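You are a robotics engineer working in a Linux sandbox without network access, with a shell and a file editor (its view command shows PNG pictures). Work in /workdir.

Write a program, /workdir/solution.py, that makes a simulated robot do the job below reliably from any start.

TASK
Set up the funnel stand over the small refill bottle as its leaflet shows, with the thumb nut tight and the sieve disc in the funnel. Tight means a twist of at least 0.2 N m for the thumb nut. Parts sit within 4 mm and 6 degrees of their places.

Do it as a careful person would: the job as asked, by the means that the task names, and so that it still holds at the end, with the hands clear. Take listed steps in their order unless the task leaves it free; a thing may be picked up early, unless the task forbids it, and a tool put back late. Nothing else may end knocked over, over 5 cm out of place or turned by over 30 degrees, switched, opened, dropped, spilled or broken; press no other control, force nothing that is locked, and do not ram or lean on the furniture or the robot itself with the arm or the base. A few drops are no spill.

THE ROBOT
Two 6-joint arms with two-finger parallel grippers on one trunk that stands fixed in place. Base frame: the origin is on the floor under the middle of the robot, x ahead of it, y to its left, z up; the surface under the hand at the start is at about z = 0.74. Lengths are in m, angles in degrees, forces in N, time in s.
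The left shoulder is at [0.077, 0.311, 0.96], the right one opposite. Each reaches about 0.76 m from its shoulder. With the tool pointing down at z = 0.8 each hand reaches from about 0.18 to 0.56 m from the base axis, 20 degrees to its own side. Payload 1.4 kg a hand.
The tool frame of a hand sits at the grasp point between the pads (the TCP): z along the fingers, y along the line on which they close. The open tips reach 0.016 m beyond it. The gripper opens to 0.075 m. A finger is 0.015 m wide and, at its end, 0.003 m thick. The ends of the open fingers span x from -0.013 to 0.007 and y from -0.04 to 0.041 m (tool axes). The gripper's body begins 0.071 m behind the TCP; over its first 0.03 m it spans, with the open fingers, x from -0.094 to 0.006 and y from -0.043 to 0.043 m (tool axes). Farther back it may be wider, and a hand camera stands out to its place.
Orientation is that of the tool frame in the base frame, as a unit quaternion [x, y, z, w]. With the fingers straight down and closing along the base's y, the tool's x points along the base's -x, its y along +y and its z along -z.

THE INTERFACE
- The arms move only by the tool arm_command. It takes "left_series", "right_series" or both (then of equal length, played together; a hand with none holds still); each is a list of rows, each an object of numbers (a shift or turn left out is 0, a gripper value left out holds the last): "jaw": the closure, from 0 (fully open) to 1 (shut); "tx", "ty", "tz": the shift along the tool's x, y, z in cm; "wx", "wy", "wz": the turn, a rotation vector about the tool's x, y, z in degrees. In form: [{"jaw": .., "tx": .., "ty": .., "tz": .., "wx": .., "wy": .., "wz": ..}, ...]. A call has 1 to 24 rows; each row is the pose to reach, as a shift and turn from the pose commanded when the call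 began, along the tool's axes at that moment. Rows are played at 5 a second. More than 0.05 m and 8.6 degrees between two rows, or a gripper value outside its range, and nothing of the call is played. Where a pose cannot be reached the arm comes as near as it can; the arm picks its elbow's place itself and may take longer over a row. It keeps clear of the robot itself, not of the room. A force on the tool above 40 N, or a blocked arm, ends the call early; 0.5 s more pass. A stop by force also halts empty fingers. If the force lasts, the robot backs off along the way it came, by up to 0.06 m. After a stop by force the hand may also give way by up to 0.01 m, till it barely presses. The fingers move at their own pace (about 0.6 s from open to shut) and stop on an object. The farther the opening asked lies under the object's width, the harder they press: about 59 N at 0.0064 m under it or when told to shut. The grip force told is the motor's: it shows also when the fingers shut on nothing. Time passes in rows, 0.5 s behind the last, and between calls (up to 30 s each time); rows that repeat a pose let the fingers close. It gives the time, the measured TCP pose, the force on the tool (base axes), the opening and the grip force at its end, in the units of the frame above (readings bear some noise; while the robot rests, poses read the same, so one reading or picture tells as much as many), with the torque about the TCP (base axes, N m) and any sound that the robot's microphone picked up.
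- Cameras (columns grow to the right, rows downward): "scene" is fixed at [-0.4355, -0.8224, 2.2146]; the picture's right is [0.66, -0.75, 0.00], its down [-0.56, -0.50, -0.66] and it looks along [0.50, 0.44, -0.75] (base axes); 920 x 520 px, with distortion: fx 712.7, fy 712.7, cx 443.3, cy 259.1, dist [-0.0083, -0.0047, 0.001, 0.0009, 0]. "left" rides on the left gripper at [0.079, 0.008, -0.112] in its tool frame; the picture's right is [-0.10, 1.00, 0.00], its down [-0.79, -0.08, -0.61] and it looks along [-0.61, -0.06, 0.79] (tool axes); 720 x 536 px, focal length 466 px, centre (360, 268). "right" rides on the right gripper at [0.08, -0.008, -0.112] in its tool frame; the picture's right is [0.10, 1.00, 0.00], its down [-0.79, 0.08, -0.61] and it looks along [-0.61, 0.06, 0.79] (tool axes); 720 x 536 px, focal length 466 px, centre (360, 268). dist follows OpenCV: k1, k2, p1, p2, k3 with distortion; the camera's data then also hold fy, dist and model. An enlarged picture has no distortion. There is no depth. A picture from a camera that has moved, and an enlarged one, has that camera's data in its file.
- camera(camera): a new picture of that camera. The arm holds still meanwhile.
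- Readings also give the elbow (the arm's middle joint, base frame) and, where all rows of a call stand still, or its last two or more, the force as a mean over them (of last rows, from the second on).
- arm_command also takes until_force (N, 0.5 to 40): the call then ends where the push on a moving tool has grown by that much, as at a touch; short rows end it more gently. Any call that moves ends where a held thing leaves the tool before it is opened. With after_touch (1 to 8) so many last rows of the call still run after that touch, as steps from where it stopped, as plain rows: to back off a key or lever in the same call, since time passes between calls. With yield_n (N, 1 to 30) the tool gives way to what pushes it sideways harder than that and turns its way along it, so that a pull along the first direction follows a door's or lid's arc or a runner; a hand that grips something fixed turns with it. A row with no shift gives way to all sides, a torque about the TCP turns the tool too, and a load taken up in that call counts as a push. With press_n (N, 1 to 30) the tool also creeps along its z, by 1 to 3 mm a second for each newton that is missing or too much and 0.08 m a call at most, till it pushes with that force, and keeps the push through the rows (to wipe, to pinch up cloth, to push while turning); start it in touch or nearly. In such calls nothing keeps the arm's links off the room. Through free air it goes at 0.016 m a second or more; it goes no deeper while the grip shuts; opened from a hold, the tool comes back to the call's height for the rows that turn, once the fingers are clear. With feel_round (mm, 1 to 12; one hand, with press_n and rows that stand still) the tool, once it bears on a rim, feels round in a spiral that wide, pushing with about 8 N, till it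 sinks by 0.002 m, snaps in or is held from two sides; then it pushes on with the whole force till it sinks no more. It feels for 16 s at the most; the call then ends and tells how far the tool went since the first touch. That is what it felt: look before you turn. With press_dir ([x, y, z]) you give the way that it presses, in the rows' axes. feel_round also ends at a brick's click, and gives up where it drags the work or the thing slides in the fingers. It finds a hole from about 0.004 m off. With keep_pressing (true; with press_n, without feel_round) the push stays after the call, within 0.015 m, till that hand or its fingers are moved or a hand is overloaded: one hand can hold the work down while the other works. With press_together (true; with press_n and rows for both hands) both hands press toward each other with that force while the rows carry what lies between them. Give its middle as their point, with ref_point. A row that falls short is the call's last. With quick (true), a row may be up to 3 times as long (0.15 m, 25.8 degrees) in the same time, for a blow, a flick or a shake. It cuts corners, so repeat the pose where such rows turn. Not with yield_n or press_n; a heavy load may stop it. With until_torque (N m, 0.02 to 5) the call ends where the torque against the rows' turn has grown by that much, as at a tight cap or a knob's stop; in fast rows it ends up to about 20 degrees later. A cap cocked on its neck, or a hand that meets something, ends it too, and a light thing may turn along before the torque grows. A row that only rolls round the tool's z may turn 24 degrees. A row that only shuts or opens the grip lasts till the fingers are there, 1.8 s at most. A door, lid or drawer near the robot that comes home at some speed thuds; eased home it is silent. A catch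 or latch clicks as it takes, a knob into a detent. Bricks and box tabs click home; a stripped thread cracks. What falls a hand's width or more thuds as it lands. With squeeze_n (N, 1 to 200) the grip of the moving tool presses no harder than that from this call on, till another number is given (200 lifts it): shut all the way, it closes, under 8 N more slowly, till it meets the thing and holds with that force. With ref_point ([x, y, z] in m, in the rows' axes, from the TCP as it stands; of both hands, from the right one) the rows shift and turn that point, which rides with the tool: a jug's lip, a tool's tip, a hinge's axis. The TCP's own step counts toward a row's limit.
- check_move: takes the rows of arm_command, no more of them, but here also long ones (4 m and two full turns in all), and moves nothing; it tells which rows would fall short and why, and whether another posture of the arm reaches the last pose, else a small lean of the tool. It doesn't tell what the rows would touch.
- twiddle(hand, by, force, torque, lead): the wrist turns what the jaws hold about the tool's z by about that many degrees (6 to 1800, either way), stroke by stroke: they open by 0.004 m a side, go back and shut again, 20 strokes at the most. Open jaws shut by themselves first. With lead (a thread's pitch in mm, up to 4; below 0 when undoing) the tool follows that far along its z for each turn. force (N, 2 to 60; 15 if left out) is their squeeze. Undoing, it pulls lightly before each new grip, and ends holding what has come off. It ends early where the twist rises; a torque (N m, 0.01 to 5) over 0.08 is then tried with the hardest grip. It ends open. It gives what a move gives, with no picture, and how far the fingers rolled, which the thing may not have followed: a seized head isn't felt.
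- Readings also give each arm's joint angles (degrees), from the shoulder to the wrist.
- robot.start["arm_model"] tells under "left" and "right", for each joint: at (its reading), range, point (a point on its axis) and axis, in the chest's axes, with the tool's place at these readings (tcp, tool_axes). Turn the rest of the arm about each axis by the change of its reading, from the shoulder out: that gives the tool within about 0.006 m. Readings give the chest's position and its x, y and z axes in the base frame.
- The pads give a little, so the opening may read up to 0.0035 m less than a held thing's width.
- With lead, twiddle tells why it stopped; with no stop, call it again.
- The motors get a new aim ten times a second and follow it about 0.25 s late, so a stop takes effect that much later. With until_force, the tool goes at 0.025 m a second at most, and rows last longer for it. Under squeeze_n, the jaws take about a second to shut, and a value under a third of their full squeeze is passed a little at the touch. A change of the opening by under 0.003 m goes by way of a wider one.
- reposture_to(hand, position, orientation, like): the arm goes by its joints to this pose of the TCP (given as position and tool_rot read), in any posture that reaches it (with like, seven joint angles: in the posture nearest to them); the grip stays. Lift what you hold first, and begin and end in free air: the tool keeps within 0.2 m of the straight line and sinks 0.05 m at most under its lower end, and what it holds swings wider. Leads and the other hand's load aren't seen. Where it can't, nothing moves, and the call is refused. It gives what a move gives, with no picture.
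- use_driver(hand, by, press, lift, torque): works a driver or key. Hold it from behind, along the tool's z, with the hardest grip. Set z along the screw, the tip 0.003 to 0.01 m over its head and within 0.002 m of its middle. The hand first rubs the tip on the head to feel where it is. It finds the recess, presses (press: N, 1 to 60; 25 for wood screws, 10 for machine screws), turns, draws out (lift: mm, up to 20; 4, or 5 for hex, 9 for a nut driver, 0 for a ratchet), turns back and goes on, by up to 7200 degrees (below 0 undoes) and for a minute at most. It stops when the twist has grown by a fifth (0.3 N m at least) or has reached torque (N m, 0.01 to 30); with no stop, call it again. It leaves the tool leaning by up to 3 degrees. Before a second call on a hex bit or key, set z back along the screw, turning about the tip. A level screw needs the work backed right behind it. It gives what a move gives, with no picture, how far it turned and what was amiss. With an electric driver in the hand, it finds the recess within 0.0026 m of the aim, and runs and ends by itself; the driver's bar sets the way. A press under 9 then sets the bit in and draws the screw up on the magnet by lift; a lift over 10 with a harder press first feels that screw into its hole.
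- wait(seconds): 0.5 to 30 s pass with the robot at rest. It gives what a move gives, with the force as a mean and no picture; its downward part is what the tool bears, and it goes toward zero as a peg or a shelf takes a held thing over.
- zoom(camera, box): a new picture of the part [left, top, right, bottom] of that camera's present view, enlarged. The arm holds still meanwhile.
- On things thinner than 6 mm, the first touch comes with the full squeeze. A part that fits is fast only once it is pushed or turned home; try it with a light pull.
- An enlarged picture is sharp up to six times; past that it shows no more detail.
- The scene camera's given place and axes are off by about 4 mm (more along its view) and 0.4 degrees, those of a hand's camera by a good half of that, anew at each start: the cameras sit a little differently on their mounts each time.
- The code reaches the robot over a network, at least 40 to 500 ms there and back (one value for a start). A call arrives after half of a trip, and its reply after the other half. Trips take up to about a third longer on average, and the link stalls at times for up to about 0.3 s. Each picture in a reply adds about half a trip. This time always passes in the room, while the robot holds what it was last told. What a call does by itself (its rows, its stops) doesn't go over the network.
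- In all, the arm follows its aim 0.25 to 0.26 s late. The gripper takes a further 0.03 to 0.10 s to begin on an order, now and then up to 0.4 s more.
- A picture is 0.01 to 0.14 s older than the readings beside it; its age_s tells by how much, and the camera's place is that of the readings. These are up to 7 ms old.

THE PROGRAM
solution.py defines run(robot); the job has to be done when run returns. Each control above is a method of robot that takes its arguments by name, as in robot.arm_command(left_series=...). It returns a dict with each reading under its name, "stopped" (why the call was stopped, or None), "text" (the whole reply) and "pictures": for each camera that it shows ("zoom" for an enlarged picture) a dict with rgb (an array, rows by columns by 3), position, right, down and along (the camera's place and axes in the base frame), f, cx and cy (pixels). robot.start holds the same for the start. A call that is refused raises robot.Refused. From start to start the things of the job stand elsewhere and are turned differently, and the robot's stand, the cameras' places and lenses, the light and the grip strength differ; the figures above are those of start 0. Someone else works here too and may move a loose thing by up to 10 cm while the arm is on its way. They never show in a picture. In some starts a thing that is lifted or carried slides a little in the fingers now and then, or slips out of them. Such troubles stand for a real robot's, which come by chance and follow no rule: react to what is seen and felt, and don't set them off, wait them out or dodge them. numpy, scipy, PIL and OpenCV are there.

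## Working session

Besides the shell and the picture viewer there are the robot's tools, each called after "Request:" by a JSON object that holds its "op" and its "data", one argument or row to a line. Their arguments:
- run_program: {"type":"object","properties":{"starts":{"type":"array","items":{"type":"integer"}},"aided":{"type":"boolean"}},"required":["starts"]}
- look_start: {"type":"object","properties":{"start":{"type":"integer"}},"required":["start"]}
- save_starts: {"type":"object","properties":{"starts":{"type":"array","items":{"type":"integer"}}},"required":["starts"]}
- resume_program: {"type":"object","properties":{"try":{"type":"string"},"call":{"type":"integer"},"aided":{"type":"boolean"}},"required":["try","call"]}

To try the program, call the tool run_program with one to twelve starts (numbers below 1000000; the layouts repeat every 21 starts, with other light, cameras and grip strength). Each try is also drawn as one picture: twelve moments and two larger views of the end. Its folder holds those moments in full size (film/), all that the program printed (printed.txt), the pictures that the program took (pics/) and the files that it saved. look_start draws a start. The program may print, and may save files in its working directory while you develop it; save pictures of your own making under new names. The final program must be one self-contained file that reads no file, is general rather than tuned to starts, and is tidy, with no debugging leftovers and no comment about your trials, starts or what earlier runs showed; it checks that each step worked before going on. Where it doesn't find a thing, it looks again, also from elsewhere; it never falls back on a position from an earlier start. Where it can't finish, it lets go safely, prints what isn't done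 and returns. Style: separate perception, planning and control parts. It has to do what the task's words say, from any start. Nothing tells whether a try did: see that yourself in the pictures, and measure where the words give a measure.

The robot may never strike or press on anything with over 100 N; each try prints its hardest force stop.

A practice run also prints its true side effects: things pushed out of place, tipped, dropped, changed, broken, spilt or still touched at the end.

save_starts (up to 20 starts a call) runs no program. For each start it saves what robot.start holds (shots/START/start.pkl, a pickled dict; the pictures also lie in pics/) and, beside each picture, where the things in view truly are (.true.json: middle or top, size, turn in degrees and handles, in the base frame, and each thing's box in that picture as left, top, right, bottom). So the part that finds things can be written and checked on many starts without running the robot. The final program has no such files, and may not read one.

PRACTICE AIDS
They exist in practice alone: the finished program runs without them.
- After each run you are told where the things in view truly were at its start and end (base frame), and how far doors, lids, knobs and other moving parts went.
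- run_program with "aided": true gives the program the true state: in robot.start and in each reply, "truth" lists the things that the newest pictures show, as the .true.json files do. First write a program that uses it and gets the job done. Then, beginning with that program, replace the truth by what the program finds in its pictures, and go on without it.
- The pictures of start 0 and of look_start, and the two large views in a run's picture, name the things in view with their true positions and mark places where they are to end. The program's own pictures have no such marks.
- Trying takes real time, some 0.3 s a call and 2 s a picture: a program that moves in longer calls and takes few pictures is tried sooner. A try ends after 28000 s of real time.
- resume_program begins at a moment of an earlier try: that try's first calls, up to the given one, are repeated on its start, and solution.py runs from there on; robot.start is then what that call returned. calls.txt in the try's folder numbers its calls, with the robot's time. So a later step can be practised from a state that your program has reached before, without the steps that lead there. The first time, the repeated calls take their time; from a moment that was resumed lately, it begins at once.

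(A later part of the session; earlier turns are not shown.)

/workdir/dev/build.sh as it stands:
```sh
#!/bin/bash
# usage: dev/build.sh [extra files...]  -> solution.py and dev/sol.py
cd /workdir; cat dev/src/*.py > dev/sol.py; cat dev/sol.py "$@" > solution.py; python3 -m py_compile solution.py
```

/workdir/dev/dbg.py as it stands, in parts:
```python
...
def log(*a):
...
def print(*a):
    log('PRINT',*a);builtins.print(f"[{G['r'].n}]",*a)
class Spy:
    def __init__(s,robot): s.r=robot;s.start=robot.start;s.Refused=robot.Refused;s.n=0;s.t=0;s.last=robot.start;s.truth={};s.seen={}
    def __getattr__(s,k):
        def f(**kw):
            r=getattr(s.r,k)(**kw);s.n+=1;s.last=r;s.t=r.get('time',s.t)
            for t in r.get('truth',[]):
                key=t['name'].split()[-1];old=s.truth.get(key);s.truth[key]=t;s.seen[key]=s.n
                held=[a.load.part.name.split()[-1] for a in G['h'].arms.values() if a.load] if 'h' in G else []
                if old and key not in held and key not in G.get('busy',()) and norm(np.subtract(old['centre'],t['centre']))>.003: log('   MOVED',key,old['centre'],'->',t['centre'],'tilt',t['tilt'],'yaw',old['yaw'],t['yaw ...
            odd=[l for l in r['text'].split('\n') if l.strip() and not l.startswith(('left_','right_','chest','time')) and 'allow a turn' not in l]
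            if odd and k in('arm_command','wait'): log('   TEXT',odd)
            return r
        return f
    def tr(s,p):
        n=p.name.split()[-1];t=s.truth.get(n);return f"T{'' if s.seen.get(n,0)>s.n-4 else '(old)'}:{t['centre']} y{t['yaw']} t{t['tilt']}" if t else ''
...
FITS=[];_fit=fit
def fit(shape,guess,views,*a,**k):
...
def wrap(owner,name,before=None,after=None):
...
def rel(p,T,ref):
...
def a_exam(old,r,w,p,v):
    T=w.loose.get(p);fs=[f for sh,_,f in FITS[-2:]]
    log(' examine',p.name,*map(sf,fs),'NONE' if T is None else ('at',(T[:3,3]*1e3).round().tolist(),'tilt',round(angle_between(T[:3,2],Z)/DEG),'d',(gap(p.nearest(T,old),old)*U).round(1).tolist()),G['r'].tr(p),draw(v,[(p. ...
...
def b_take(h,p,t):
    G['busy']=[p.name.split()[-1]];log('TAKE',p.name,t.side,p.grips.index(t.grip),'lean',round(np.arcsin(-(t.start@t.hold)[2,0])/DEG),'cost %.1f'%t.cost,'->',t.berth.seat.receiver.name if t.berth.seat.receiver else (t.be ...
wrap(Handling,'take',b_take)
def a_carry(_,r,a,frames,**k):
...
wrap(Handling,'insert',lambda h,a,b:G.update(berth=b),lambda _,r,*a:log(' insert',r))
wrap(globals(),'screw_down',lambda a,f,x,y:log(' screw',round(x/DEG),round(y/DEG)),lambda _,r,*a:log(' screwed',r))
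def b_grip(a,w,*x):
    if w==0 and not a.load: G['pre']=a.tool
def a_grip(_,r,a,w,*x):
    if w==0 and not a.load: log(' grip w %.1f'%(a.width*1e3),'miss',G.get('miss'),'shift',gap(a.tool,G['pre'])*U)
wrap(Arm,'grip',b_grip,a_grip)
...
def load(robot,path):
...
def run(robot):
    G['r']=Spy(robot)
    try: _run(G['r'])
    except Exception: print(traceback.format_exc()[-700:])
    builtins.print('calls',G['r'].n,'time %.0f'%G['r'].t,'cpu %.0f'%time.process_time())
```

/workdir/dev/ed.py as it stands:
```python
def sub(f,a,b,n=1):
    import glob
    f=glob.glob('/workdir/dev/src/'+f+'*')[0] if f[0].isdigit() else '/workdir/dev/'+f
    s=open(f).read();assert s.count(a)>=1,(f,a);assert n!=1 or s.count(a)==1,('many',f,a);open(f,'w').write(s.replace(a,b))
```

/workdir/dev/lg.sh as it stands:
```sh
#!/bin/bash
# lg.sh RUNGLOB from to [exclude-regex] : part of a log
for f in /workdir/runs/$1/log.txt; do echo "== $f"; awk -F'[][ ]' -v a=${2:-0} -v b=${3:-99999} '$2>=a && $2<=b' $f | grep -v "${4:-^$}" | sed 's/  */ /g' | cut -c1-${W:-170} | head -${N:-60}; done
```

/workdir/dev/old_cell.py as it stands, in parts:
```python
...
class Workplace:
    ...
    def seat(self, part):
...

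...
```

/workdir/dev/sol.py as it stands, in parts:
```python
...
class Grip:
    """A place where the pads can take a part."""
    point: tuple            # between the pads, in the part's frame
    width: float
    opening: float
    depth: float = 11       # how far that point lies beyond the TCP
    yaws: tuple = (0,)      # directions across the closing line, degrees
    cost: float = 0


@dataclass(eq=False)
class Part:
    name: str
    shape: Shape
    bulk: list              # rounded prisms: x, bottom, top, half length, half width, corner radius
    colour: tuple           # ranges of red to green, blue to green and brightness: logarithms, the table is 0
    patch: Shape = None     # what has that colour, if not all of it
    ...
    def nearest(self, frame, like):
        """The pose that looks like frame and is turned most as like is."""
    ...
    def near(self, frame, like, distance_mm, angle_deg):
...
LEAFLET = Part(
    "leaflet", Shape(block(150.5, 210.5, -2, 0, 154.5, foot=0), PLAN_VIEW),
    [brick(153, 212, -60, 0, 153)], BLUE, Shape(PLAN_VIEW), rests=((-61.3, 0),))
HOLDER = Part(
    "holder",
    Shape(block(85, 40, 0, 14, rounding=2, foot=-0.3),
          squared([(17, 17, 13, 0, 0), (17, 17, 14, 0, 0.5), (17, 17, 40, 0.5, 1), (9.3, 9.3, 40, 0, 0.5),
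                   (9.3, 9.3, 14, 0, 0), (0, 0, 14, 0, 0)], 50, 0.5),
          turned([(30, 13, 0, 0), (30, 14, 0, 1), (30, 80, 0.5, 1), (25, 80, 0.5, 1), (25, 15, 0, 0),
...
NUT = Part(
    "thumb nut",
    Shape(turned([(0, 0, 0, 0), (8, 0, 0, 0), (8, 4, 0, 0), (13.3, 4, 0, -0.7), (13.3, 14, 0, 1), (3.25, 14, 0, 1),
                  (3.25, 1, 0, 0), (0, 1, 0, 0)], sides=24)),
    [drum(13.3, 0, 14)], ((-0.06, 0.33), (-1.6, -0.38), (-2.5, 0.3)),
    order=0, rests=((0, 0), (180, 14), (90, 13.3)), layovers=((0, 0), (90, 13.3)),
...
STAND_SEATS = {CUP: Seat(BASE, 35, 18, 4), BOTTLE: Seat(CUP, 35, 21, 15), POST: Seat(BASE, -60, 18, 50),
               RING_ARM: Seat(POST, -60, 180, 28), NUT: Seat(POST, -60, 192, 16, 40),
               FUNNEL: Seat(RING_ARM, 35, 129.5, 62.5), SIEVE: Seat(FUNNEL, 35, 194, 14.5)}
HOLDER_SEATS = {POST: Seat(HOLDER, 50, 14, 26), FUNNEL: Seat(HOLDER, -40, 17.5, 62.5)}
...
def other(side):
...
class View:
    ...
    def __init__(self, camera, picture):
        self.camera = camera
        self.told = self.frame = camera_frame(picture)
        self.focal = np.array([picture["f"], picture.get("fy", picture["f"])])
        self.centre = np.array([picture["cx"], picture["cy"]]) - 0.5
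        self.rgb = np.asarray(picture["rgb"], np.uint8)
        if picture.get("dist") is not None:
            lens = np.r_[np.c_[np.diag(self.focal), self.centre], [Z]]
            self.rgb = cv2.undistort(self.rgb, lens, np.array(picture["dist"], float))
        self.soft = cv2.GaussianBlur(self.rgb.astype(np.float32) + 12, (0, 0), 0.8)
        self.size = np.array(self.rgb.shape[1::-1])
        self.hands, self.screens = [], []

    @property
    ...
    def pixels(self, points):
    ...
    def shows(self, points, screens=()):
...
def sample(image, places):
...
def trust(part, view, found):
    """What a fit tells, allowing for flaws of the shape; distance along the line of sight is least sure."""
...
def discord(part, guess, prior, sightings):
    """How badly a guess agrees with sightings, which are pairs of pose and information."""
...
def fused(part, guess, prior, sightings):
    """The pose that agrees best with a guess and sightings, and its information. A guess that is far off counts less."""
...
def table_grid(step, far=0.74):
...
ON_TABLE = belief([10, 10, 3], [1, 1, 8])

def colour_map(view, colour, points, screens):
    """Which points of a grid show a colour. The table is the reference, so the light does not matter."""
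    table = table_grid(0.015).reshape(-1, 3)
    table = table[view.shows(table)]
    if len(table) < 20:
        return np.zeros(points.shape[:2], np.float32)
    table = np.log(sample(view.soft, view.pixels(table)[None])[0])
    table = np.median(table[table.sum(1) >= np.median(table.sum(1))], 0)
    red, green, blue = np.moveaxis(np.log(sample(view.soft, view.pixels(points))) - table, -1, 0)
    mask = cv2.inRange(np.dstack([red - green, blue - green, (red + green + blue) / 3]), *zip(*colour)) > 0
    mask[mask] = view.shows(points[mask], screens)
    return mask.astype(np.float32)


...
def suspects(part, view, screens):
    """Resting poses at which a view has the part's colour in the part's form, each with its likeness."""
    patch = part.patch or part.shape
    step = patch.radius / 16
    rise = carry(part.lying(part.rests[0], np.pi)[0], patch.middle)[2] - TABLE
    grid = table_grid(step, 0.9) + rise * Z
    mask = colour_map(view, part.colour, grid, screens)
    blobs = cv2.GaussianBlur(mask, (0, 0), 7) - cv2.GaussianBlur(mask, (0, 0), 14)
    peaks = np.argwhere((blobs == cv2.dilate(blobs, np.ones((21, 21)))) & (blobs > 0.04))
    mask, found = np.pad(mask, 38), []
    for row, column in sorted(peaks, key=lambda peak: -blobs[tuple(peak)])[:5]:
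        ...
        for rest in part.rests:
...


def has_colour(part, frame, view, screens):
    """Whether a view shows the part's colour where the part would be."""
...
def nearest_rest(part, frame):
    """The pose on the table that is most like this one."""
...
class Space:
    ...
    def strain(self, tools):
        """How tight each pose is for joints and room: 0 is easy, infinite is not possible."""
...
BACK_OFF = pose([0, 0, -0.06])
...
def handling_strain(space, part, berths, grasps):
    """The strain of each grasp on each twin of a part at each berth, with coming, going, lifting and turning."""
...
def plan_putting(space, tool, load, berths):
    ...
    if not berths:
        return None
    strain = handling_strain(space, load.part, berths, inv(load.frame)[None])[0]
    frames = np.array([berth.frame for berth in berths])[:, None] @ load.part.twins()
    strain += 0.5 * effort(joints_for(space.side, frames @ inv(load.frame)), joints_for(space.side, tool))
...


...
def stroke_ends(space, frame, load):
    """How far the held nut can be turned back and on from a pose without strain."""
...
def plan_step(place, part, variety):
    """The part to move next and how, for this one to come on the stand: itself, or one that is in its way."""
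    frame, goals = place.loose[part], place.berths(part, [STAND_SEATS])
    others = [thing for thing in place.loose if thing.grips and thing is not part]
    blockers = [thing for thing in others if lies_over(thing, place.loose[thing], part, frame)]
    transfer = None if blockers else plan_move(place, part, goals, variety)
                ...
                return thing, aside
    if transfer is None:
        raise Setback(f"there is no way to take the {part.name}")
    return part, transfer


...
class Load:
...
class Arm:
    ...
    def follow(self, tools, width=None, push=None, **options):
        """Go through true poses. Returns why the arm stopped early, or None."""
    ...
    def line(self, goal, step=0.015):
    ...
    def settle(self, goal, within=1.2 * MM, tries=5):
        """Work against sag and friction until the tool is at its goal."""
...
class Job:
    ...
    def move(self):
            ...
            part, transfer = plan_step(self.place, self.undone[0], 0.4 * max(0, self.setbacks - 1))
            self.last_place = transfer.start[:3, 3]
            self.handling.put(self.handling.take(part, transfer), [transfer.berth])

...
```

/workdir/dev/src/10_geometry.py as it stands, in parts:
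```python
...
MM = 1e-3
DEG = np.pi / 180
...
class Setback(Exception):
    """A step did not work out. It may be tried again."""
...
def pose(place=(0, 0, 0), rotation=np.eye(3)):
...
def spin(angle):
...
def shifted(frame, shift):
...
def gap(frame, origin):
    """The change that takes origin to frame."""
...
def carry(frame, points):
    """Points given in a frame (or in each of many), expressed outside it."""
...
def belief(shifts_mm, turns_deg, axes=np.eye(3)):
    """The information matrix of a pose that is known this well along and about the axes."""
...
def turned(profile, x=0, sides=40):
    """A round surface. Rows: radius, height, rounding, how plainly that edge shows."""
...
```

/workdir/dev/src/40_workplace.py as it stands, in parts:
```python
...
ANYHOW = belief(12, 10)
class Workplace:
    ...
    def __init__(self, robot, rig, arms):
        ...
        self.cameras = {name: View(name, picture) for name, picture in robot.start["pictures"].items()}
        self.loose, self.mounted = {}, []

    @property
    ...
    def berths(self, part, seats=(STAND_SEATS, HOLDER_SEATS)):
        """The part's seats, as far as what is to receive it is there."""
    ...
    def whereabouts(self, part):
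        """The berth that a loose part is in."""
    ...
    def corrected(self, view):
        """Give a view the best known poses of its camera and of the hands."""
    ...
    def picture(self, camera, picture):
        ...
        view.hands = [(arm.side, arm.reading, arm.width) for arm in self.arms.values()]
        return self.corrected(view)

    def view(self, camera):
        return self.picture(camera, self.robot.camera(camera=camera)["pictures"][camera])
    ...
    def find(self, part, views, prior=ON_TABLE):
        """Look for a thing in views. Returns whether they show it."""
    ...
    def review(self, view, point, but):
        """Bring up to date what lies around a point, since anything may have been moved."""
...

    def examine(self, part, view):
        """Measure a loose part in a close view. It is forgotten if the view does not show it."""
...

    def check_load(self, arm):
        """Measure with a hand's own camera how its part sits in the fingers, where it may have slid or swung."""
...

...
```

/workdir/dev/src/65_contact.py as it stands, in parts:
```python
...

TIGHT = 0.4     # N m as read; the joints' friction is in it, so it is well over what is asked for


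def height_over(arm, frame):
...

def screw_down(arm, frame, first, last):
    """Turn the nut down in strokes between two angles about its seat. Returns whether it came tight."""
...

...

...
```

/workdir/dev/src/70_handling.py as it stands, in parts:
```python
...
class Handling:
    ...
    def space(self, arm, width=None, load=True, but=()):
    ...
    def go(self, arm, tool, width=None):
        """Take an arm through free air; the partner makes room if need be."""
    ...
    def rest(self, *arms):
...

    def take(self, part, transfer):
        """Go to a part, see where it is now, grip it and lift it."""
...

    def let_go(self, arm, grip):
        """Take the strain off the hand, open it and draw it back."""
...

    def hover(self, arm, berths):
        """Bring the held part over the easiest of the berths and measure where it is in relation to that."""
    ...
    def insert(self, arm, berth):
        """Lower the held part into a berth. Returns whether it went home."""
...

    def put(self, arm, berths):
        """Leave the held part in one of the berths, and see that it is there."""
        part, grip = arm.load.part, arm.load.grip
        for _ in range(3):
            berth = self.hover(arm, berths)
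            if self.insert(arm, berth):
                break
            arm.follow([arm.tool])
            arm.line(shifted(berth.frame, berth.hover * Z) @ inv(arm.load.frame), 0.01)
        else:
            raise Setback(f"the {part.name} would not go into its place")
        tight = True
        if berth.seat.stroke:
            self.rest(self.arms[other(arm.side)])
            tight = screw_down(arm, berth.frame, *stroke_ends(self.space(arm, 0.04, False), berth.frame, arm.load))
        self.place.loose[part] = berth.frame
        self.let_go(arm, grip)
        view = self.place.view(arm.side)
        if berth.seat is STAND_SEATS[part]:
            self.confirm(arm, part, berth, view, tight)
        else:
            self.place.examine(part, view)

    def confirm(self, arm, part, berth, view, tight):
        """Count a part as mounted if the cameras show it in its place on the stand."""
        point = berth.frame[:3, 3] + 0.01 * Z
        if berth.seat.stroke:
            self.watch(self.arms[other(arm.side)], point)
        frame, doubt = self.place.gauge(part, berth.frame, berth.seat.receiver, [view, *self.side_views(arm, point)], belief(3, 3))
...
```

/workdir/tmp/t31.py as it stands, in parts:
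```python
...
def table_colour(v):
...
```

View /workdir/tmp/a.png

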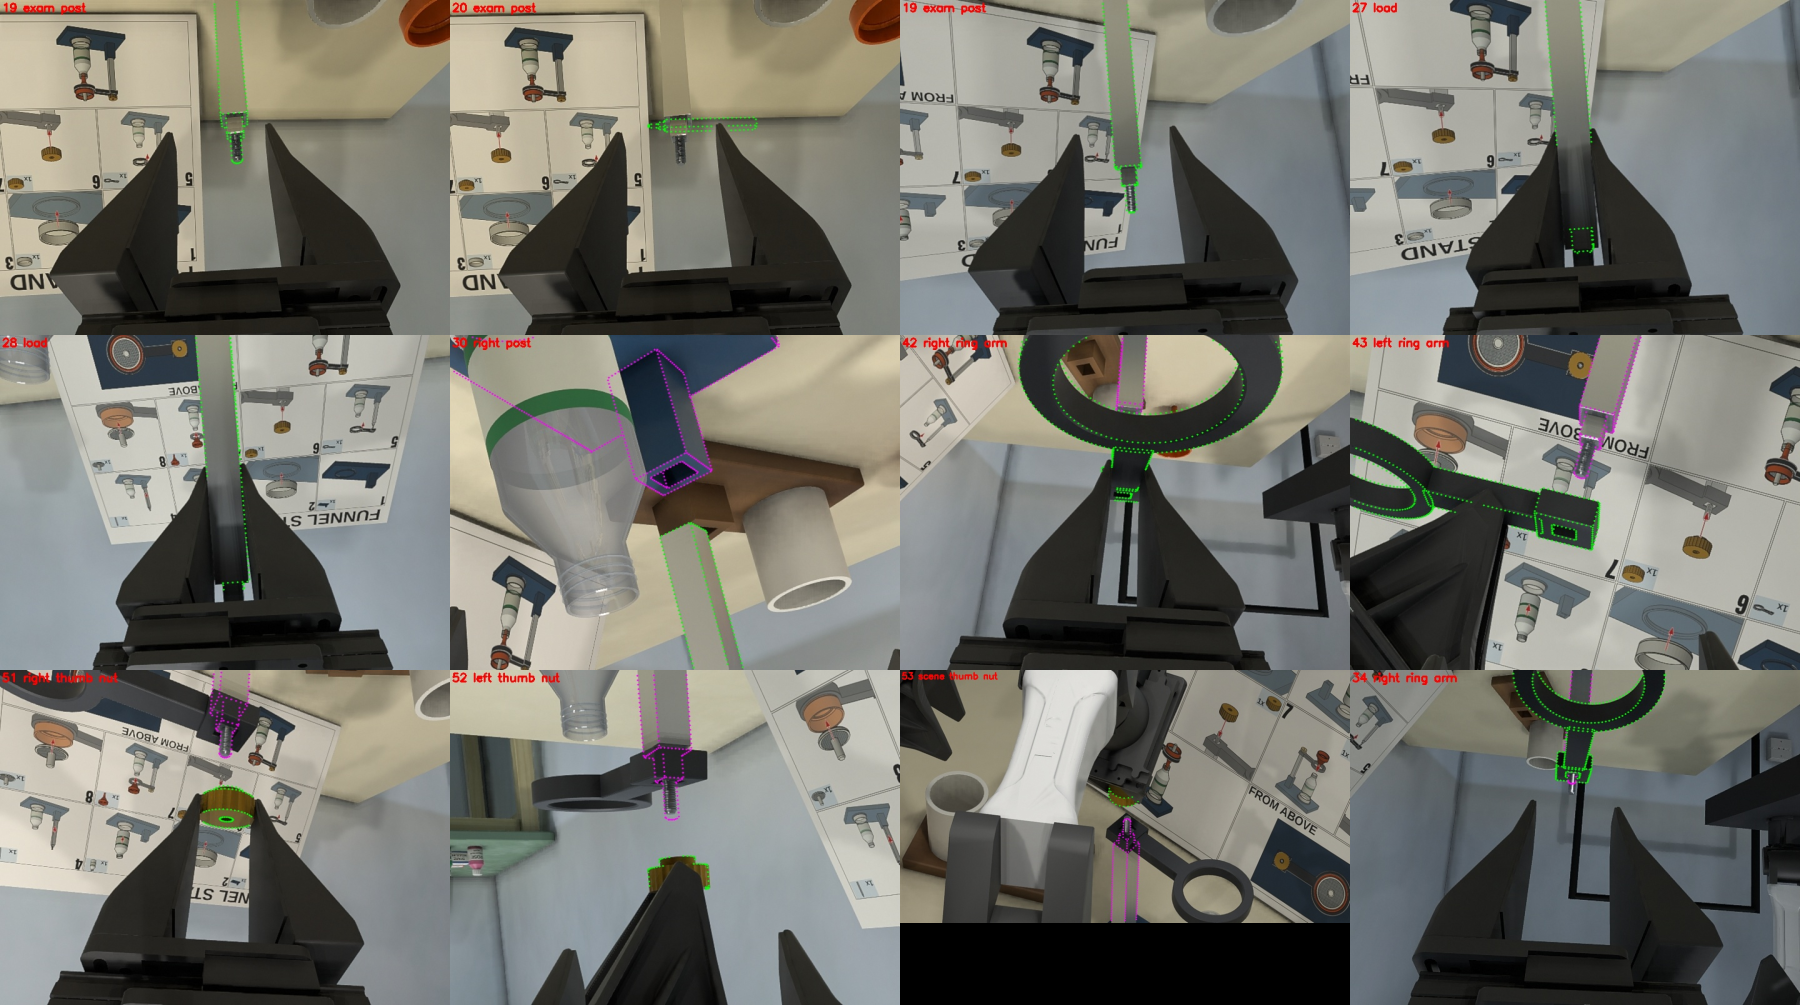

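```bash
cd /workdir; grep -h TEXT runs/029_*/log.txt | sed 's/^.*TEXT//; s/[0-9.]\+/N/g' | cut -c1-140 | sort | uniq -c | sort -rn | head -12
python3 - <<'E'
import sys;sys.path.insert(0,'dev')
from ed import sub
# colour reference
sub('30','''        self.hands, self.screens = [], []
''','''        self.hands, self.screens, self.table_colour = [], [], None
''')
sub('32','''def colour_map(view, colour, points, screens):
    """Which points of a grid show a colour. The table is the reference, so the light does not matter."""
    table = table_grid(0.015).reshape(-1, 3)
    table = table[view.shows(table)]
    if len(table) < 20:
        return np.zeros(points.shape[:2], np.float32)
    table = np.log(sample(view.soft, view.pixels(table)[None])[0])
    table = np.median(table[table.sum(1) >= np.median(table.sum(1))], 0)
    red, green, blue = np.moveaxis(np.log(sample(view.soft, view.pixels(points))) - table, -1, 0)
''','''def table_colour(view, screens):
    """The logarithm of the table's colour; None if the view shows too little of it."""
    points = table_grid(0.012, 0.64).reshape(-1, 3)
    points = points[view.shows(points, screens)]
    if len(points) < 60:
        return None
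    colours = np.log(sample(view.soft, view.pixels(points)[None])[0])
    return np.median(colours[colours.sum(1) >= np.median(colours.sum(1))], 0)


def colour_map(view, colour, points, screens):
    """Which points of a grid show a colour. The table is the reference, so the light does not matter."""
    if view.table_colour is None:
        return np.zeros(points.shape[:2], np.float32)
    red, green, blue = np.moveaxis(np.log(sample(view.soft, view.pixels(points))) - view.table_colour, -1, 0)
''')
sub('32','grid = table_grid(step, 0.9) + rise * Z','grid = table_grid(step, 0.9 if part is LEAFLET else 0.76) + rise * Z')
sub('40','''        self.loose, self.mounted = {}, []
''','''        self.loose, self.mounted, self.table_colours = {}, [], {}
''')
sub('40','''        return self.corrected(view)

    def view(''','''        colour = table_colour(self.corrected(view), self.screens())
        view.table_colour = self.table_colours[camera] = self.table_colours.get(camera) if colour is None else colour
        return view

    def view(''')
s=open('dev/src/40_workplace.py').read()
i,j=s.index('    def examine('),s.index('    def check_load(')
s=s[:i]+'''    def measure(self, part, view):
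        """Improve a loose part's pose by a close view. Returns whether the view shows it about there."""
        screens = self.screens(part)
        fits = [fit(part.shape, self.loose[part], [view], prior, screens, 0.01) for prior in (ON_TABLE, ANYHOW)]
        found = fits[int(fits[1].score > fits[0].score + 0.06)]
        if found.share < 0.2 or found.score < (0.52 if has_colour(part, found.frame, view, screens) else 0.67):
            return False
        sightings = [(found.frame, trust(part, view, found))]
        supports = [(berth.frame, belief([3, 3, 2], [1.5, 1.5, 5])) for berth in self.berths(part)]
        supports += [(nearest_rest(part, found.frame), belief([20, 20, 2], [0.7, 0.7, 20])), (found.frame, ANYHOW)]
        support = next(pair for pair in supports if discord(part, *pair, sightings) < 30)
        self.loose[part] = fused(part, *support, sightings)[0]
        return True

    def examine(self, part, view):
        """Measure a loose part wherever a close view shows it; if it does not, the part is forgotten."""
        if part in self.loose and self.measure(part, view):
            return
        if part in HOLDER_SEATS:
            self.find(HOLDER, [view])
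        if not (self.find(part, [view]) and self.measure(part, view)):
            self.loose.pop(part, None)

'''+s[j:]
open('dev/src/40_workplace.py','w').write(s)

sub('55','''    strain = handling_strain(space, load.part, berths, inv(load.frame)[None])[0]
''','''    strain = handling_strain(space, load.part, berths, inv(load.frame)[None] @ pose(-0.005 * Z))[0]
''')
sub('55','''    if transfer is None:
        raise Setback(f"there is no way to take the {part.name}")
    return part, transfer''','''    return part, transfer''')
sub('55','''itself, or one that is in its way."""''','''itself, or one that is in its way.

    The transfer is None if there is no way.
    """''')
sub('80','''            self.last_place = transfer.start[:3, 3]
''','''            self.last_place = self.place.loose[part][:3, 3]
            if transfer is None:
                del self.place.loose[part]
                raise Setback(f"there is no way to take the {part.name}")
''')

s=open('dev/src/65_contact.py').read()
s=s[:s.index('def screw_down')]+'''class Screwing:
    """Turns the held nut down its stud, in strokes between two angles about its seat."""

    def __init__(self, arm, seat, first, last):
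        self.arm, self.seat, self.first, self.last = arm, seat, first, last
        self.load, self.height = arm.load, min(height_over(arm, seat), THREAD_START)

    @property
    def angle(self):
        return gap(self.arm.tool @ self.load.frame, self.seat)[5]

    def tools(self, start, end, step):
        angles = np.linspace(start, end, int(abs(end - start) / step) + 2)[1:]
        return shifted(self.seat, self.height * MM * Z) @ spin(angles) @ inv(self.load.frame)

    def run_down(self):
        """A brisk stroke. Returns whether the nut has met resistance."""
        start = self.angle
        stopped = self.arm.follow(self.tools(start, self.last, 7 * DEG), push=-1.0 * Z, until_torque=SNUG)
        self.height = max(0, self.height - (start - self.angle) / (2 * np.pi) * PITCH)
        return bool(stopped)

    def tighten(self):
        """A stroke in small steps, with the twist read after each. Returns whether the nut is tight."""
        for tool in self.tools(self.angle, self.last, 5 * DEG):
            self.arm.follow([tool] * 2, push=-1.0 * Z)
            if self.arm.torque[2] > TIGHT:
                return True
        return False

    def regrip(self):
        """Let go of the nut, swing back and take it again; lower, if the fingers miss it."""
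        arm = self.arm
        arm.follow([arm.tool])
        arm.load = None
        for _ in range(3):
            arm.grip(0.038)
            tools = self.tools(self.angle, self.first, 8 * DEG)
            arm.follow(tools)
            arm.settle(tools[-1], 1.5 * MM, 3)
            arm.grip(0)
            if self.load.grip.fits(arm.width):
                arm.load = self.load
                return
            self.height -= 1.5
        raise Setback("the fingers keep missing the thumb nut")

    def drive(self):
        """Returns whether the nut came tight. That must show in two grips, since a finger might have met something."""
        proofs = 0
        for _ in range(int((THREAD_START / PITCH + 4) * 2 * np.pi / (self.first - self.last))):
            proofs = proofs + 1 if (proofs or self.run_down()) and self.tighten() else 0
            if proofs == 2:
                return True
            self.regrip()
        return False
'''
s=s.replace('''TIGHT = 0.4     # N m as read; the joints' friction is in it, so it is well over what is asked for
''','''SNUG, TIGHT = 0.25, 0.5     # N m as read; the joints' friction is in it, so it is well over what is asked for
THREAD_START, PITCH = 7, 1  # mm: how far over its seat the nut meets the thread, and how far it sinks in a turn
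''')
open('dev/src/65_contact.py','w').write(s)
sub('20','''    cost: float = 0


@dataclass(eq=False)
class Part''','''    cost: float = 0

    def fits(self, opening):
        """Whether shut fingers that read this opening, in metres, hold it."""
        return -5 < opening / MM - self.width < 2


@dataclass(eq=False)
class Part''')

s=open('dev/src/70_handling.py').read()
i,j=s.index('    def take('),s.index('    def let_go(')
s=s[:i]+'''    def approach(self, arm, part, transfer):
        """Bring the open hand near a part, looking until two views agree on its pose. Returns that pose."""
        place, frame = self.place, transfer.start
        self.rest(self.arms[other(arm.side)])
        self.go(arm, frame @ transfer.hold @ BACK_OFF, transfer.grip.opening * MM)
        for looks in range(5):
            view = place.view(arm.side)
            place.examine(part, view)
            if not looks:
                place.review(view, frame[:3, 3], part)
            if part not in place.loose or not part.near(place.loose[part], transfer.start, 20, 12):
                break
            before, frame = frame, part.nearest(place.loose[part], transfer.start)
            if looks and part.near(frame, before, 3, 3):
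                return frame
            tools = frame @ transfer.hold @ pose(np.outer([0, 0.02, 0.04], -Z))
            if np.isinf(self.space(arm, but=[part]).strain(tools)).any():
                raise Setback(f"there is no room to grip the {part.name}")
            arm.line(tools[-1], 0.01)
        raise Setback(f"the {part.name} is not where it was")

    def grasp(self, part, transfer):
        """Go to a part, see where it is now and grip it. Returns the arm."""
        arm, grip = self.arms[transfer.side], transfer.grip
        frame = self.approach(arm, part, transfer)
        tool = frame @ transfer.hold
        try:
            for back in (0.02, 0):
                arm.line(tool @ pose(-back * Z), 0.01)
            arm.settle(tool)
            arm.grip(0, part.squeeze)
            if not grip.fits(arm.width):
                raise Setback(f"the fingers did not close well on the {part.name}")
        except Setback:
            self.let_go(arm, grip)
            raise
        del self.place.loose[part]
        frame = inv(arm.tool) @ frame
        arm.load = Load(part, grip, shifted(frame, -Y * carry(frame, np.array(grip.point) * MM)[1]))
        return arm

    def move(self, part, transfer):
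        """Take a part and leave it in the transfer's berth. A nut that is on its stud is not lifted, but only turned."""
        start = self.place.whereabouts(part)
        threaded = part is NUT and NUT.near(start.frame, transfer.berth.frame, THREAD_START + 3, 10)
        arm = self.grasp(part, transfer)
        if threaded:
            self.leave(arm, replace(transfer.berth, frame=NUT.nearest(transfer.berth.frame, arm.held)))
        else:
            arm.line(shifted(arm.tool, start.hover * Z))
            self.place.check_load(arm)
            self.put(arm, [transfer.berth])

'''+s[j:]
i,j=s.index('    def put('),s.index('    def confirm(')
s=s[:i]+'''    def put(self, arm, berths):
        """Leave the held part in one of the berths."""
        for _ in range(3):
            berth = self.hover(arm, berths)
            if self.insert(arm, berth):
                return self.leave(arm, berth)
            arm.follow([arm.tool])
            arm.line(shifted(berth.frame, berth.hover * Z) @ inv(arm.load.frame), 0.01)
        raise Setback(f"the {arm.load.part.name} would not go into its place")

    def leave(self, arm, berth):
        """Let go of a part that is in its berth, the nut after screwing it down, and see that it is there."""
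        part, grip, tight = arm.load.part, arm.load.grip, True
        try:
            if berth.seat.stroke:
                self.rest(self.arms[other(arm.side)])
                ends = stroke_ends(self.space(arm, 0.04, False), berth.frame, arm.load)
                tight = Screwing(arm, berth.frame, *ends).drive()
        finally:
            self.place.loose[part] = berth.frame
            self.let_go(arm, grip)
        view = self.place.view(arm.side)
        if berth.seat is STAND_SEATS[part]:
            self.confirm(arm, part, berth, view, tight)
        else:
            self.place.examine(part, view)

'''+s[j:]
open('dev/src/70_handling.py','w').write(s)
sub('80','self.handling.put(self.handling.take(part, transfer), [transfer.berth])','self.handling.move(part, transfer)')

# debug wrapper
sub('dbg.py','''            r=getattr(s.r,k)(**kw);''','''            if time.time()-T0>CAP or s.n>900: raise Capped()
            r=getattr(s.r,k)(**kw);''')
sub('dbg.py','class Spy:','T0,CAP=time.time(),1500\nclass Capped(BaseException): pass\nclass Spy:')
sub('dbg.py','''    except Exception: print(''','''    except Capped: print('CAPPED')
    except Exception: print(''')
sub('dbg.py',"G['busy']=[p.name.split()[-1]];log('TAKE'","log('TAKE'")
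sub('dbg.py',"wrap(Handling,'take',b_take)","wrap(Handling,'move',b_take)")
sub('dbg.py',"    if w==0 and not a.load: G['pre']=a.tool","    if w==0 and not a.load: G['pre']=a.tool;G['busy']=[G['part'],'arm' if G['part']=='nut' else '']")
sub('dbg.py',"log('TAKE'","G['part']=p.name.split()[-1];log('TAKE'")
sub('dbg.py',"""wrap(globals(),'screw_down',lambda a,f,x,y:log(' screw',round(x/DEG),round(y/DEG)),lambda _,r,*a:log(' screwed',r))""",
"""wrap(Screwing,'drive',lambda s:G.update(screw=1) or log(' screw',round(s.first/DEG),round(s.last/DEG)),lambda _,r,*a:G.pop('screw') and log(' screwed',r))
for nm in('run_down','tighten'): wrap(Screwing,nm,lambda s:s.angle,lambda a0,r,s,nm=nm:log('     ',nm,r,round((a0-s.angle)/DEG),'h %.1f'%s.height,rel(NUT,s.arm.held,s.seat)[:3],'M %.2f'%s.arm.torque[2],'w %.1f'%(s.arm.width*1e3),G['r'].tr(NUT)))""")
sub('dbg.py',"if w==0 and not a.load: log(' grip","if w==0 and not a.load and not G.get('screw'): log(' grip")
sub('dbg.py',"if odd and k in('arm_command','wait'): log('   TEXT',odd)","if odd and k in('arm_command','wait'): log('   TEXT',[o[:150] for o in odd])")
sub('dbg.py',"fs=[f for sh,_,f in FITS[-2:]]","fs=[f for sh,_,f in FITS[-2:]];G['busy']=G.get('busy',())")
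E
dev/build.sh dev/dbg.py
```

```text
   1250  ['stopped in row N (right hand): the torque grew by the amount asked; the commanded pose is now the measured one']
    334  ['stopped in row N (left hand): the torque grew by the amount asked; the commanded pose is now the measured one']
      6  ['stops so far: N', 'stopped in row N (right hand): the arm was blocked (hand on something outside); the commanded pose is now the measured
      4  ["right hand out of reach, approached as far as the arm can: row N (row N: the arm can't take that pose from this posture; short by N m and
      2  ['stops so far: N']
      2  ['right hand out of reach, approached as far as the arm can: row N (row N: joint N at its end (N is at the shoulder); short by N m and N de
      1  ['stopped in row N (right hand): the held thing left the tool; the commanded pose is now the measured one']
```

Request:
{"op": "run_program", "data": {
  "starts": [20,0,5,7,1,9,12,18],
  "aided": true
}}

```text
start 20: the program ran to its end; ended at 983 s after 488 calls; force stops 0; side effects: none; picture: runs/030_start20/film.png
truly, at the start (base frame, m): drip cup middle [0.414, -0.21, 0.749], turned -23.0 degrees; small refill bottle middle [0.547, -0.246, 0.802], turned 73.0 degrees; square post middle [0.564, 0.147, 0.849], turned -82.0 degrees; ring arm middle [0.387, 0.224, 0.746], turned 54.0 degrees; small orange funnel middle [0.571, 0.326, 0.779], turned -146.0 degrees; sieve disc middle [0.236, -0.217, 0.755], turned -174.0 degrees; thumb nut middle [0.363, 0.017, 0.747], turned 9.0 degrees; funnel stand base middle [0.47, -0.05, 0.774], turned -90.0 degrees; funnel holder middle [0.556, 0.197, 0.78], turned -82.0 degrees
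truly, at the end (base frame, m): drip cup middle [0.47, -0.085, 0.767], turned 37.0 degrees; small refill bottle middle [0.47, -0.086, 0.823], turned 117.0 degrees; square post middle [0.47, 0.009, 0.853], turned -90.0 degrees; ring arm middle [0.469, -0.049, 0.926], turned -91.0 degrees; small orange funnel middle [0.467, -0.086, 0.909], turned 123.0 degrees; sieve disc middle [0.468, -0.085, 0.949], turned 110.0 degrees; thumb nut middle [0.47, 0.009, 0.94], turned -74.0 degrees
[423] Setback: there is no way to take the sieve disc.
[437] Setback: there is no way to take the sieve disc.
[488] The funnel stand is set up.
calls 488 time 983 cpu 92

start 0: the program ran to its end; ended at 1252 s after 559 calls; force stops 0; side effects: none; picture: runs/030_start0/film.png
truly, at the start (base frame, m): drip cup middle [0.567, -0.464, 0.749], turned -38.0 degrees; small refill bottle middle [0.524, -0.285, 0.802], turned 33.0 degrees; square post middle [0.573, 0.097, 0.849], turned -66.0 degrees; ring arm middle [0.319, 0.047, 0.746], turned -179.0 degrees; small orange funnel middle [0.433, 0.21, 0.779], turned -97.0 degrees; sieve disc middle [0.292, -0.236, 0.755], turned -166.0 degrees; thumb nut middle [0.37, 0.231, 0.747], turned -61.0 degrees
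truly, at the end (base frame, m): drip cup middle [0.52, -0.134, 0.767], turned 36.0 degrees; small refill bottle middle [0.519, -0.135, 0.823], turned 75.0 degrees; square post middle [0.52, -0.041, 0.853], turned -90.0 degrees; ring arm middle [0.519, -0.099, 0.926], turned -92.0 degrees; small orange funnel middle [0.517, -0.135, 0.909], turned -174.0 degrees; sieve disc middle [0.516, -0.136, 0.949], turned 118.0 degrees; thumb nut middle [0.52, -0.041, 0.94], turned -110.0 degrees
[160] Setback: the ring arm is not where it was.
[180] Setback: the ring arm is no longer in the fingers.
[181] Setback: the right arm did not get through (stopped in row 1 (right hand): the held thing left the tool; the commanded pose is now the measured one).
[230] Setback: the ring arm is no longer in the fingers.
[520] Setback: the sieve disc does not sit right.
[520] Setback: there is no way to take the sieve disc.
[559] The funnel stand is set up.
calls 559 time 1252 cpu 107

start 5: the program ran to its end; ended at 1372 s after 758 calls; force stops 0; side effects: fs funnel is still touched; picture: runs/030_start5/film.png
truly, at the start (base frame, m): drip cup middle [0.413, -0.241, 0.749], turned -73.0 degrees; small refill bottle middle [0.327, -0.138, 0.802], turned -178.0 degrees; square post middle [0.593, 0.15, 0.849], turned -71.0 degrees; ring arm middle [0.35, 0.149, 0.746], turned -104.0 degrees; small orange funnel middle [0.637, -0.127, 0.779], turned 148.0 degrees; sieve disc middle [0.523, -0.405, 0.755], turned 180.0 degrees; thumb nut middle [0.379, -0.008, 0.747], turned 145.0 degrees; funnel stand base middle [0.52, -0.1, 0.774], turned -90.0 degrees
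truly, at the end (base frame, m): drip cup middle [0.521, -0.135, 0.767], turned -5.0 degrees; small refill bottle middle [0.522, -0.134, 0.823], turned 124.0 degrees; square post middle [0.52, -0.041, 0.853], turned -90.0 degrees; ring arm middle [0.515, -0.099, 0.926], turned -95.0 degrees; small orange funnel middle [0.512, -0.136, 0.925], turned 86.0 degrees; sieve disc middle [0.523, -0.405, 0.755], turned 180.0 degrees; thumb nut middle [0.52, -0.041, 0.94], turned 155.0 degrees; funnel stand base middle [0.52, -0.1, 0.774], turned -90.0 degrees; funnel stand leaflet middle [0.79, -0.078, 0.873], turned -90.0 degrees; funnel holder middle [0.576, 0.197, 0.78], turned -71.0 degrees
[236] Setback: the right arm did not get through (it fell short).
[237] Setback: the right arm did not get through (it fell short).
[602] Setback: the funnel would not go into its place.
[691] Setback: the funnel would not go into its place.
[758] CAPPED
calls 758 time 1372 cpu 83

start 7: the program ran to its end; ended at 1137 s after 524 calls; force stops 0; side effects: none; picture: runs/030_start7/film.png
truly, at the start (base frame, m): drip cup middle [0.312, -0.021, 0.749], turned -117.0 degrees; small refill bottle middle [0.349, -0.147, 0.802], turned 163.0 degrees; square post middle [0.553, 0.151, 0.849], turned -69.0 degrees; ring arm middle [0.306, 0.188, 0.746], turned 78.0 degrees; small orange funnel middle [0.575, -0.043, 0.779], turned -15.0 degrees; sieve disc middle [0.49, -0.375, 0.755], turned 71.0 degrees; thumb nut middle [0.346, -0.245, 0.747], turned 113.0 degrees; funnel stand base middle [0.47, -0.05, 0.774], turned -90.0 degrees; funnel holder middle [0.535, 0.197, 0.78], turned -69.0 degrees
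truly, at the end (base frame, m): small refill bottle middle [0.47, -0.086, 0.824], turned -153.0 degrees; square post middle [0.47, 0.009, 0.853], turned -90.0 degrees; ring arm middle [0.468, -0.049, 0.926], turned -92.0 degrees; small orange funnel middle [0.467, -0.087, 0.909], turned -14.0 degrees; sieve disc middle [0.466, -0.087, 0.949], turned -166.0 degrees; thumb nut middle [0.47, 0.009, 0.94], turned 162.0 degrees; funnel holder middle [0.535, 0.197, 0.78], turned -69.0 degrees
[214] Setback: the ring arm does not sit right.
[488] Setback: the sieve disc is not where it was.
[490] Setback: the sieve disc is not where it was.
[524] The funnel stand is set up.
calls 524 time 1137 cpu 88

start 1: the program ran to its end; ended at 1107 s after 460 calls; force stops 0; side effects: none; picture: runs/030_start1/film.png
truly, at the start (base frame, m): drip cup middle [0.292, 0.0, 0.749], turned 112.0 degrees; small refill bottle middle [0.27, -0.125, 0.802], turned 117.0 degrees; square post middle [0.512, 0.251, 0.849], turned -83.0 degrees; ring arm middle [0.294, 0.173, 0.746], turned -111.0 degrees; small orange funnel middle [0.364, 0.249, 0.779], turned 73.0 degrees; sieve disc middle [0.406, -0.206, 0.755], turned -53.0 degrees; thumb nut middle [0.597, 0.166, 0.747], turned -99.0 degrees; funnel stand base middle [0.47, 0.0, 0.774], turned -90.0 degrees; funnel holder middle [0.506, 0.3, 0.78], turned -83.0 degrees
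truly, at the end (base frame, m): drip cup middle [0.47, -0.035, 0.767], turned -174.0 degrees; small refill bottle middle [0.47, -0.035, 0.823], turned -179.0 degrees; square post middle [0.47, 0.059, 0.853], turned -90.0 degrees; ring arm middle [0.468, 0.001, 0.926], turned -92.0 degrees; small orange funnel middle [0.466, -0.036, 0.909], turned 42.0 degrees; sieve disc middle [0.467, -0.036, 0.949], turned 21.0 degrees; thumb nut middle [0.47, 0.059, 0.94], turned -153.0 degrees; funnel holder middle [0.506, 0.3, 0.78], turned -83.0 degrees
[358] Setback: the left arm did not get through (out of reach).
[460] The funnel stand is set up.
calls 460 time 1107 cpu 72

start 9: the program ran to its end; ended at 860 s after 403 calls; force stops 0; side effects: none; picture: runs/030_start9/film.png
truly, at the start (base frame, m): drip cup middle [0.35, -0.338, 0.749], turned -128.0 degrees; small refill bottle middle [0.509, -0.589, 0.802], turned 44.0 degrees; square post middle [0.484, 0.104, 0.849], turned -110.0 degrees; ring arm middle [0.269, 0.025, 0.746], turned 43.0 degrees; small orange funnel middle [0.525, 0.038, 0.779], turned 87.0 degrees; sieve disc middle [0.508, -0.437, 0.755], turned 2.0 degrees; thumb nut middle [0.332, -0.086, 0.747], turned -23.0 degrees; funnel stand base middle [0.47, -0.15, 0.774], turned -90.0 degrees; funnel holder middle [0.501, 0.151, 0.78], turned -110.0 degrees; funnel stand leaflet middle [0.695, -0.254, 0.873], turned -92.0 degrees
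truly, at the end (base frame, m): drip cup middle [0.469, -0.185, 0.767], turned -54.0 degrees; small refill bottle middle [0.469, -0.185, 0.823], turned 149.0 degrees; square post middle [0.47, -0.091, 0.853], turned -90.0 degrees; ring arm middle [0.469, -0.149, 0.926], turned -91.0 degrees; small orange funnel middle [0.467, -0.186, 0.909], turned 42.0 degrees; sieve disc middle [0.466, -0.187, 0.949], turned 62.0 degrees; thumb nut middle [0.47, -0.091, 0.94], turned -2.0 degrees; funnel stand base middle [0.47, -0.15, 0.774], turned -90.0 degrees; funnel holder middle [0.5, 0.151, 0.78], turned -111.0 degrees
[403] The funnel stand is set up.
calls 403 time 860 cpu 72

start 12: the program ran to its end; ended at 987 s after 486 calls; force stops 0; side effects: none; picture: runs/030_start12/film.png
truly, at the start (base frame, m): drip cup middle [0.331, -0.043, 0.749], turned -94.0 degrees; small refill bottle middle [0.382, -0.134, 0.802], turned 110.0 degrees; square post middle [0.49, 0.173, 0.849], turned -109.0 degrees; ring arm middle [0.302, 0.132, 0.746], turned 78.0 degrees; small orange funnel middle [0.568, 0.218, 0.779], turned -42.0 degrees; sieve disc middle [0.522, -0.286, 0.755], turned -36.0 degrees; thumb nut middle [0.693, 0.159, 0.747], turned -124.0 degrees; funnel stand base middle [0.52, -0.1, 0.774], turned -90.0 degrees; funnel holder middle [0.506, 0.22, 0.78], turned -109.0 degrees; funnel stand leaflet middle [0.747, -0.155, 0.873], turned -79.0 degrees
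truly, at the end (base frame, m): drip cup middle [0.52, -0.136, 0.767], turned -81.0 degrees; small refill bottle middle [0.519, -0.135, 0.823], turned 50.0 degrees; square post middle [0.52, -0.04, 0.853], turned -91.0 degrees; ring arm middle [0.519, -0.098, 0.926], turned -91.0 degrees; small orange funnel middle [0.517, -0.136, 0.91], turned -44.0 degrees; sieve disc middle [0.515, -0.137, 0.949], turned 24.0 degrees; thumb nut middle [0.52, -0.041, 0.94], turned 165.0 degrees; funnel holder middle [0.505, 0.22, 0.78], turned -109.0 degrees
[163] Setback: the ring arm is no longer in the fingers.
[180] Setback: the ring arm is no longer in the fingers.
[486] The funnel stand is set up.
calls 486 time 987 cpu 76

start 18: the program ran to its end; ended at 1026 s after 481 calls; force stops 0; side effects: none; picture: runs/030_start18/film.png
truly, at the start (base frame, m): drip cup middle [0.306, -0.076, 0.749], turned -132.0 degrees; small refill bottle middle [0.269, -0.25, 0.802], turned -116.0 degrees; square post middle [0.532, 0.162, 0.849], turned -81.0 degrees; ring arm middle [0.287, 0.068, 0.746], turned 132.0 degrees; small orange funnel middle [0.309, 0.204, 0.779], turned 0.0 degrees; sieve disc middle [0.455, -0.369, 0.755], turned 41.0 degrees; thumb nut middle [0.584, 0.087, 0.747], turned -103.0 degrees; funnel stand base middle [0.47, -0.05, 0.774], turned -90.0 degrees; funnel holder middle [0.524, 0.211, 0.78], turned -81.0 degrees
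truly, at the end (base frame, m): small refill bottle middle [0.469, -0.086, 0.823], turned -40.0 degrees; square post middle [0.47, 0.009, 0.853], turned -90.0 degrees; ring arm middle [0.468, -0.049, 0.926], turned -92.0 degrees; small orange funnel middle [0.466, -0.087, 0.909], turned -58.0 degrees; sieve disc middle [0.467, -0.088, 0.949], turned 145.0 degrees; thumb nut middle [0.47, 0.009, 0.94], turned -158.0 degrees; funnel holder middle [0.524, 0.211, 0.78], turned -81.0 degrees
[52] Setback: the drip cup is not where it was.
[379] Setback: the thumb nut does not sit right.
[481] The funnel stand is set up.
calls 481 time 1025 cpu 76
```

```bash
cd /workdir; ls runs/030_start5/film | head -20; N=70 W=150 dev/lg.sh 030_start20 230 420 "carry\|^.* \(left\|right\|scene\) 0\|load\|MOVE cpu\|MOVED"
```

```text
00_0s.png
01_39s.png
02_87s.png
03_168s.png
04_242s.png
05_343s.png
06_428s.png
07_597s.png
08_826s.png
09_1016s.png
10_1192s.png
11_1372s.png
== /workdir/runs/030_start20/log.txt
[231 469s] run_down False 109 h 6.1 [ 1.3 -0.1 5.5] M 0.10 w 25.6 T:[0.469, 0.009, 0.945] y161.0 t0
[238 482s] run_down False 110 h 5.8 [2.1 1.7 7.1] M 0.04 w 25.2 T:[0.47, 0.01, 0.945] y52.0 t0
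[243 495s] run_down False 109 h 5.5 [1.4 0.7 6.6] M 0.09 w 25.6 T:[0.469, 0.009, 0.944] y-56.0 t0
[251 509s] run_down False 110 h 5.2 [1.7 1.6 5.5] M 0.08 w 25.9 T:[0.47, 0.01, 0.944] y-165.0 t0
[256 522s] run_down False 110 h 4.9 [2.5 1.9 2.2] M 0.06 w 25.0 T:[0.47, 0.011, 0.944] y85.0 t0
[263 536s] run_down False 110 h 4.6 [1.2 1.4 3.1] M 0.13 w 25.5 T:[0.469, 0.01, 0.943] y-24.0 t0
[268 548s] run_down False 110 h 4.3 [ 3.3 -0. 2.3] M 0.13 w 25.6 T:[0.47, 0.011, 0.943] y-134.0 t0
[273 561s] run_down False 110 h 4.0 [1.9 0.5 4.7] M 0.07 w 25.1 T:[0.469, 0.01, 0.943] y117.0 t0
[278 573s] run_down False 110 h 3.7 [3. 0.2 2.6] M 0.08 w 25.8 T:[0.47, 0.01, 0.942] y7.0 t0
[283 586s] run_down False 110 h 3.4 [ 2.8 -0.5 0.6] M 0.09 w 25.5 T:[0.469, 0.01, 0.942] y-102.0 t0
[290 600s] run_down False 110 h 3.0 [1.8 1.2 2.7] M 0.13 w 25.2 T:[0.47, 0.01, 0.942] y149.0 t0
[295 612s] run_down False 110 h 2.7 [ 2.9 -0.2 2.4] M 0.09 w 25.7 T:[0.469, 0.011, 0.942] y39.0 t0
[300 625s] run_down False 110 h 2.4 [2.5 0.8 0.6] M 0.12 w 25.5 T:[0.469, 0.01, 0.941] y-70.0 t0
[305 637s] run_down False 110 h 2.1 [ 2.9 -0.3 0.7] M 0.10 w 25.4 T:[0.469, 0.01, 0.941] y180.0 t0
[313 652s] run_down False 110 h 1.8 [1.6 2.1 1.9] M 0.10 w 25.7 T:[0.469, 0.01, 0.941] y71.0 t0
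[318 665s] run_down False 110 h 1.5 [1.3 0.2 2.5] M 0.09 w 25.3 T:[0.469, 0.009, 0.94] y-38.0 t1
[323 678s] run_down False 110 h 1.2 [ 2.6 0.8 -1.1] M 0.08 w 25.4 T:[0.469, 0.011, 0.94] y-148.0 t0
[328 690s] run_down False 110 h 0.9 [1.7 0. 0.2] M 0.12 w 25.7 T:[0.469, 0.01, 0.94] y102.0 t1
[334 703s] TEXT ['stopped in row 9 (right hand): the torque grew by the amount asked; the commanded pose is now the measured one']
[334 703s] run_down True 52 h 0.8 [ 1.9 3.1 -1.2] M 0.01 w 25.0 T:[0.469, 0.01, 0.94] y51.0 t0
[339 708s] tighten True 22 h 0.8 [ 2.1 2.3 -0.8] M 0.57 w 25.0 T:[0.47, 0.01, 0.94] y32.0 t0
[365 736s] tighten False 109 h 0.8 [ 2.8 1. -2.3] M 0.26 w 25.7 T:[0.47, 0.01, 0.939] y-75.0 t0
[370 744s] TEXT ['stopped in row 2 (right hand): the torque grew by the amount asked; the commanded pose is now the measured one']
[370 744s] run_down True 2 h 0.8 [0. 3.7 1.4] M -0.20 w 25.5 T:[0.47, 0.01, 0.94] y-72.0 t0
[372 746s] tighten True 6 h 0.8 [0.1 4. 1.3] M 0.87 w 25.4 T:[0.47, 0.01, 0.94] y-76.0 t0
[378 752s] tighten True 2 h 0.8 [-1.1 1.7 1.7] M 0.63 w 25.1 T:[0.47, 0.01, 0.94] y-76.0 t0
[378 752s] screwed True
[385 762s] gauge thumb nut [ 0.1 -1. 1. -0.2 -0.2 0. ] sd 2.6 T:[0.47, 0.01, 0.94] y-75.0 t0
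[390 778s] examine funnel 0.76/0.94 0.77/0.94 ('at', [568.0, 331.0, 742.0], 'tilt', 0, 'd', [-3.5, 5.5, 3.0, 0.1, -0.0, -0.0]) T:[0.571, 0.326, 0.779]
[392 780s] examine funnel 0.72/0.96 0.72/0.96 ('at', [567.0, 330.0, 742.0], 'tilt', 0, 'd', [-0.9, -0.4, -0.1, -0.1, 0.1, 0.0]) T:[0.571, 0.326, 0.779
[395 784s] grip w 56.2 miss [-0.3 -0.4 -0.2] shift [ 1.9 -0.9 0.4 -0.1 -0.5 -0.5]
[404 798s] gauge funnel [ 5.4 0.6 -2.9 -0.9 -0.7 0. ] sd 0.6 T:[0.472, -0.089, 0.99] y124.0 t1
[409 802s] descended [ 0.4 0.2 0.3 -0.3 -0.1 -0. ] lead [ 0.9 1.1 3.9 0. -0.4 -0.1]
[417 827s] insert True
```

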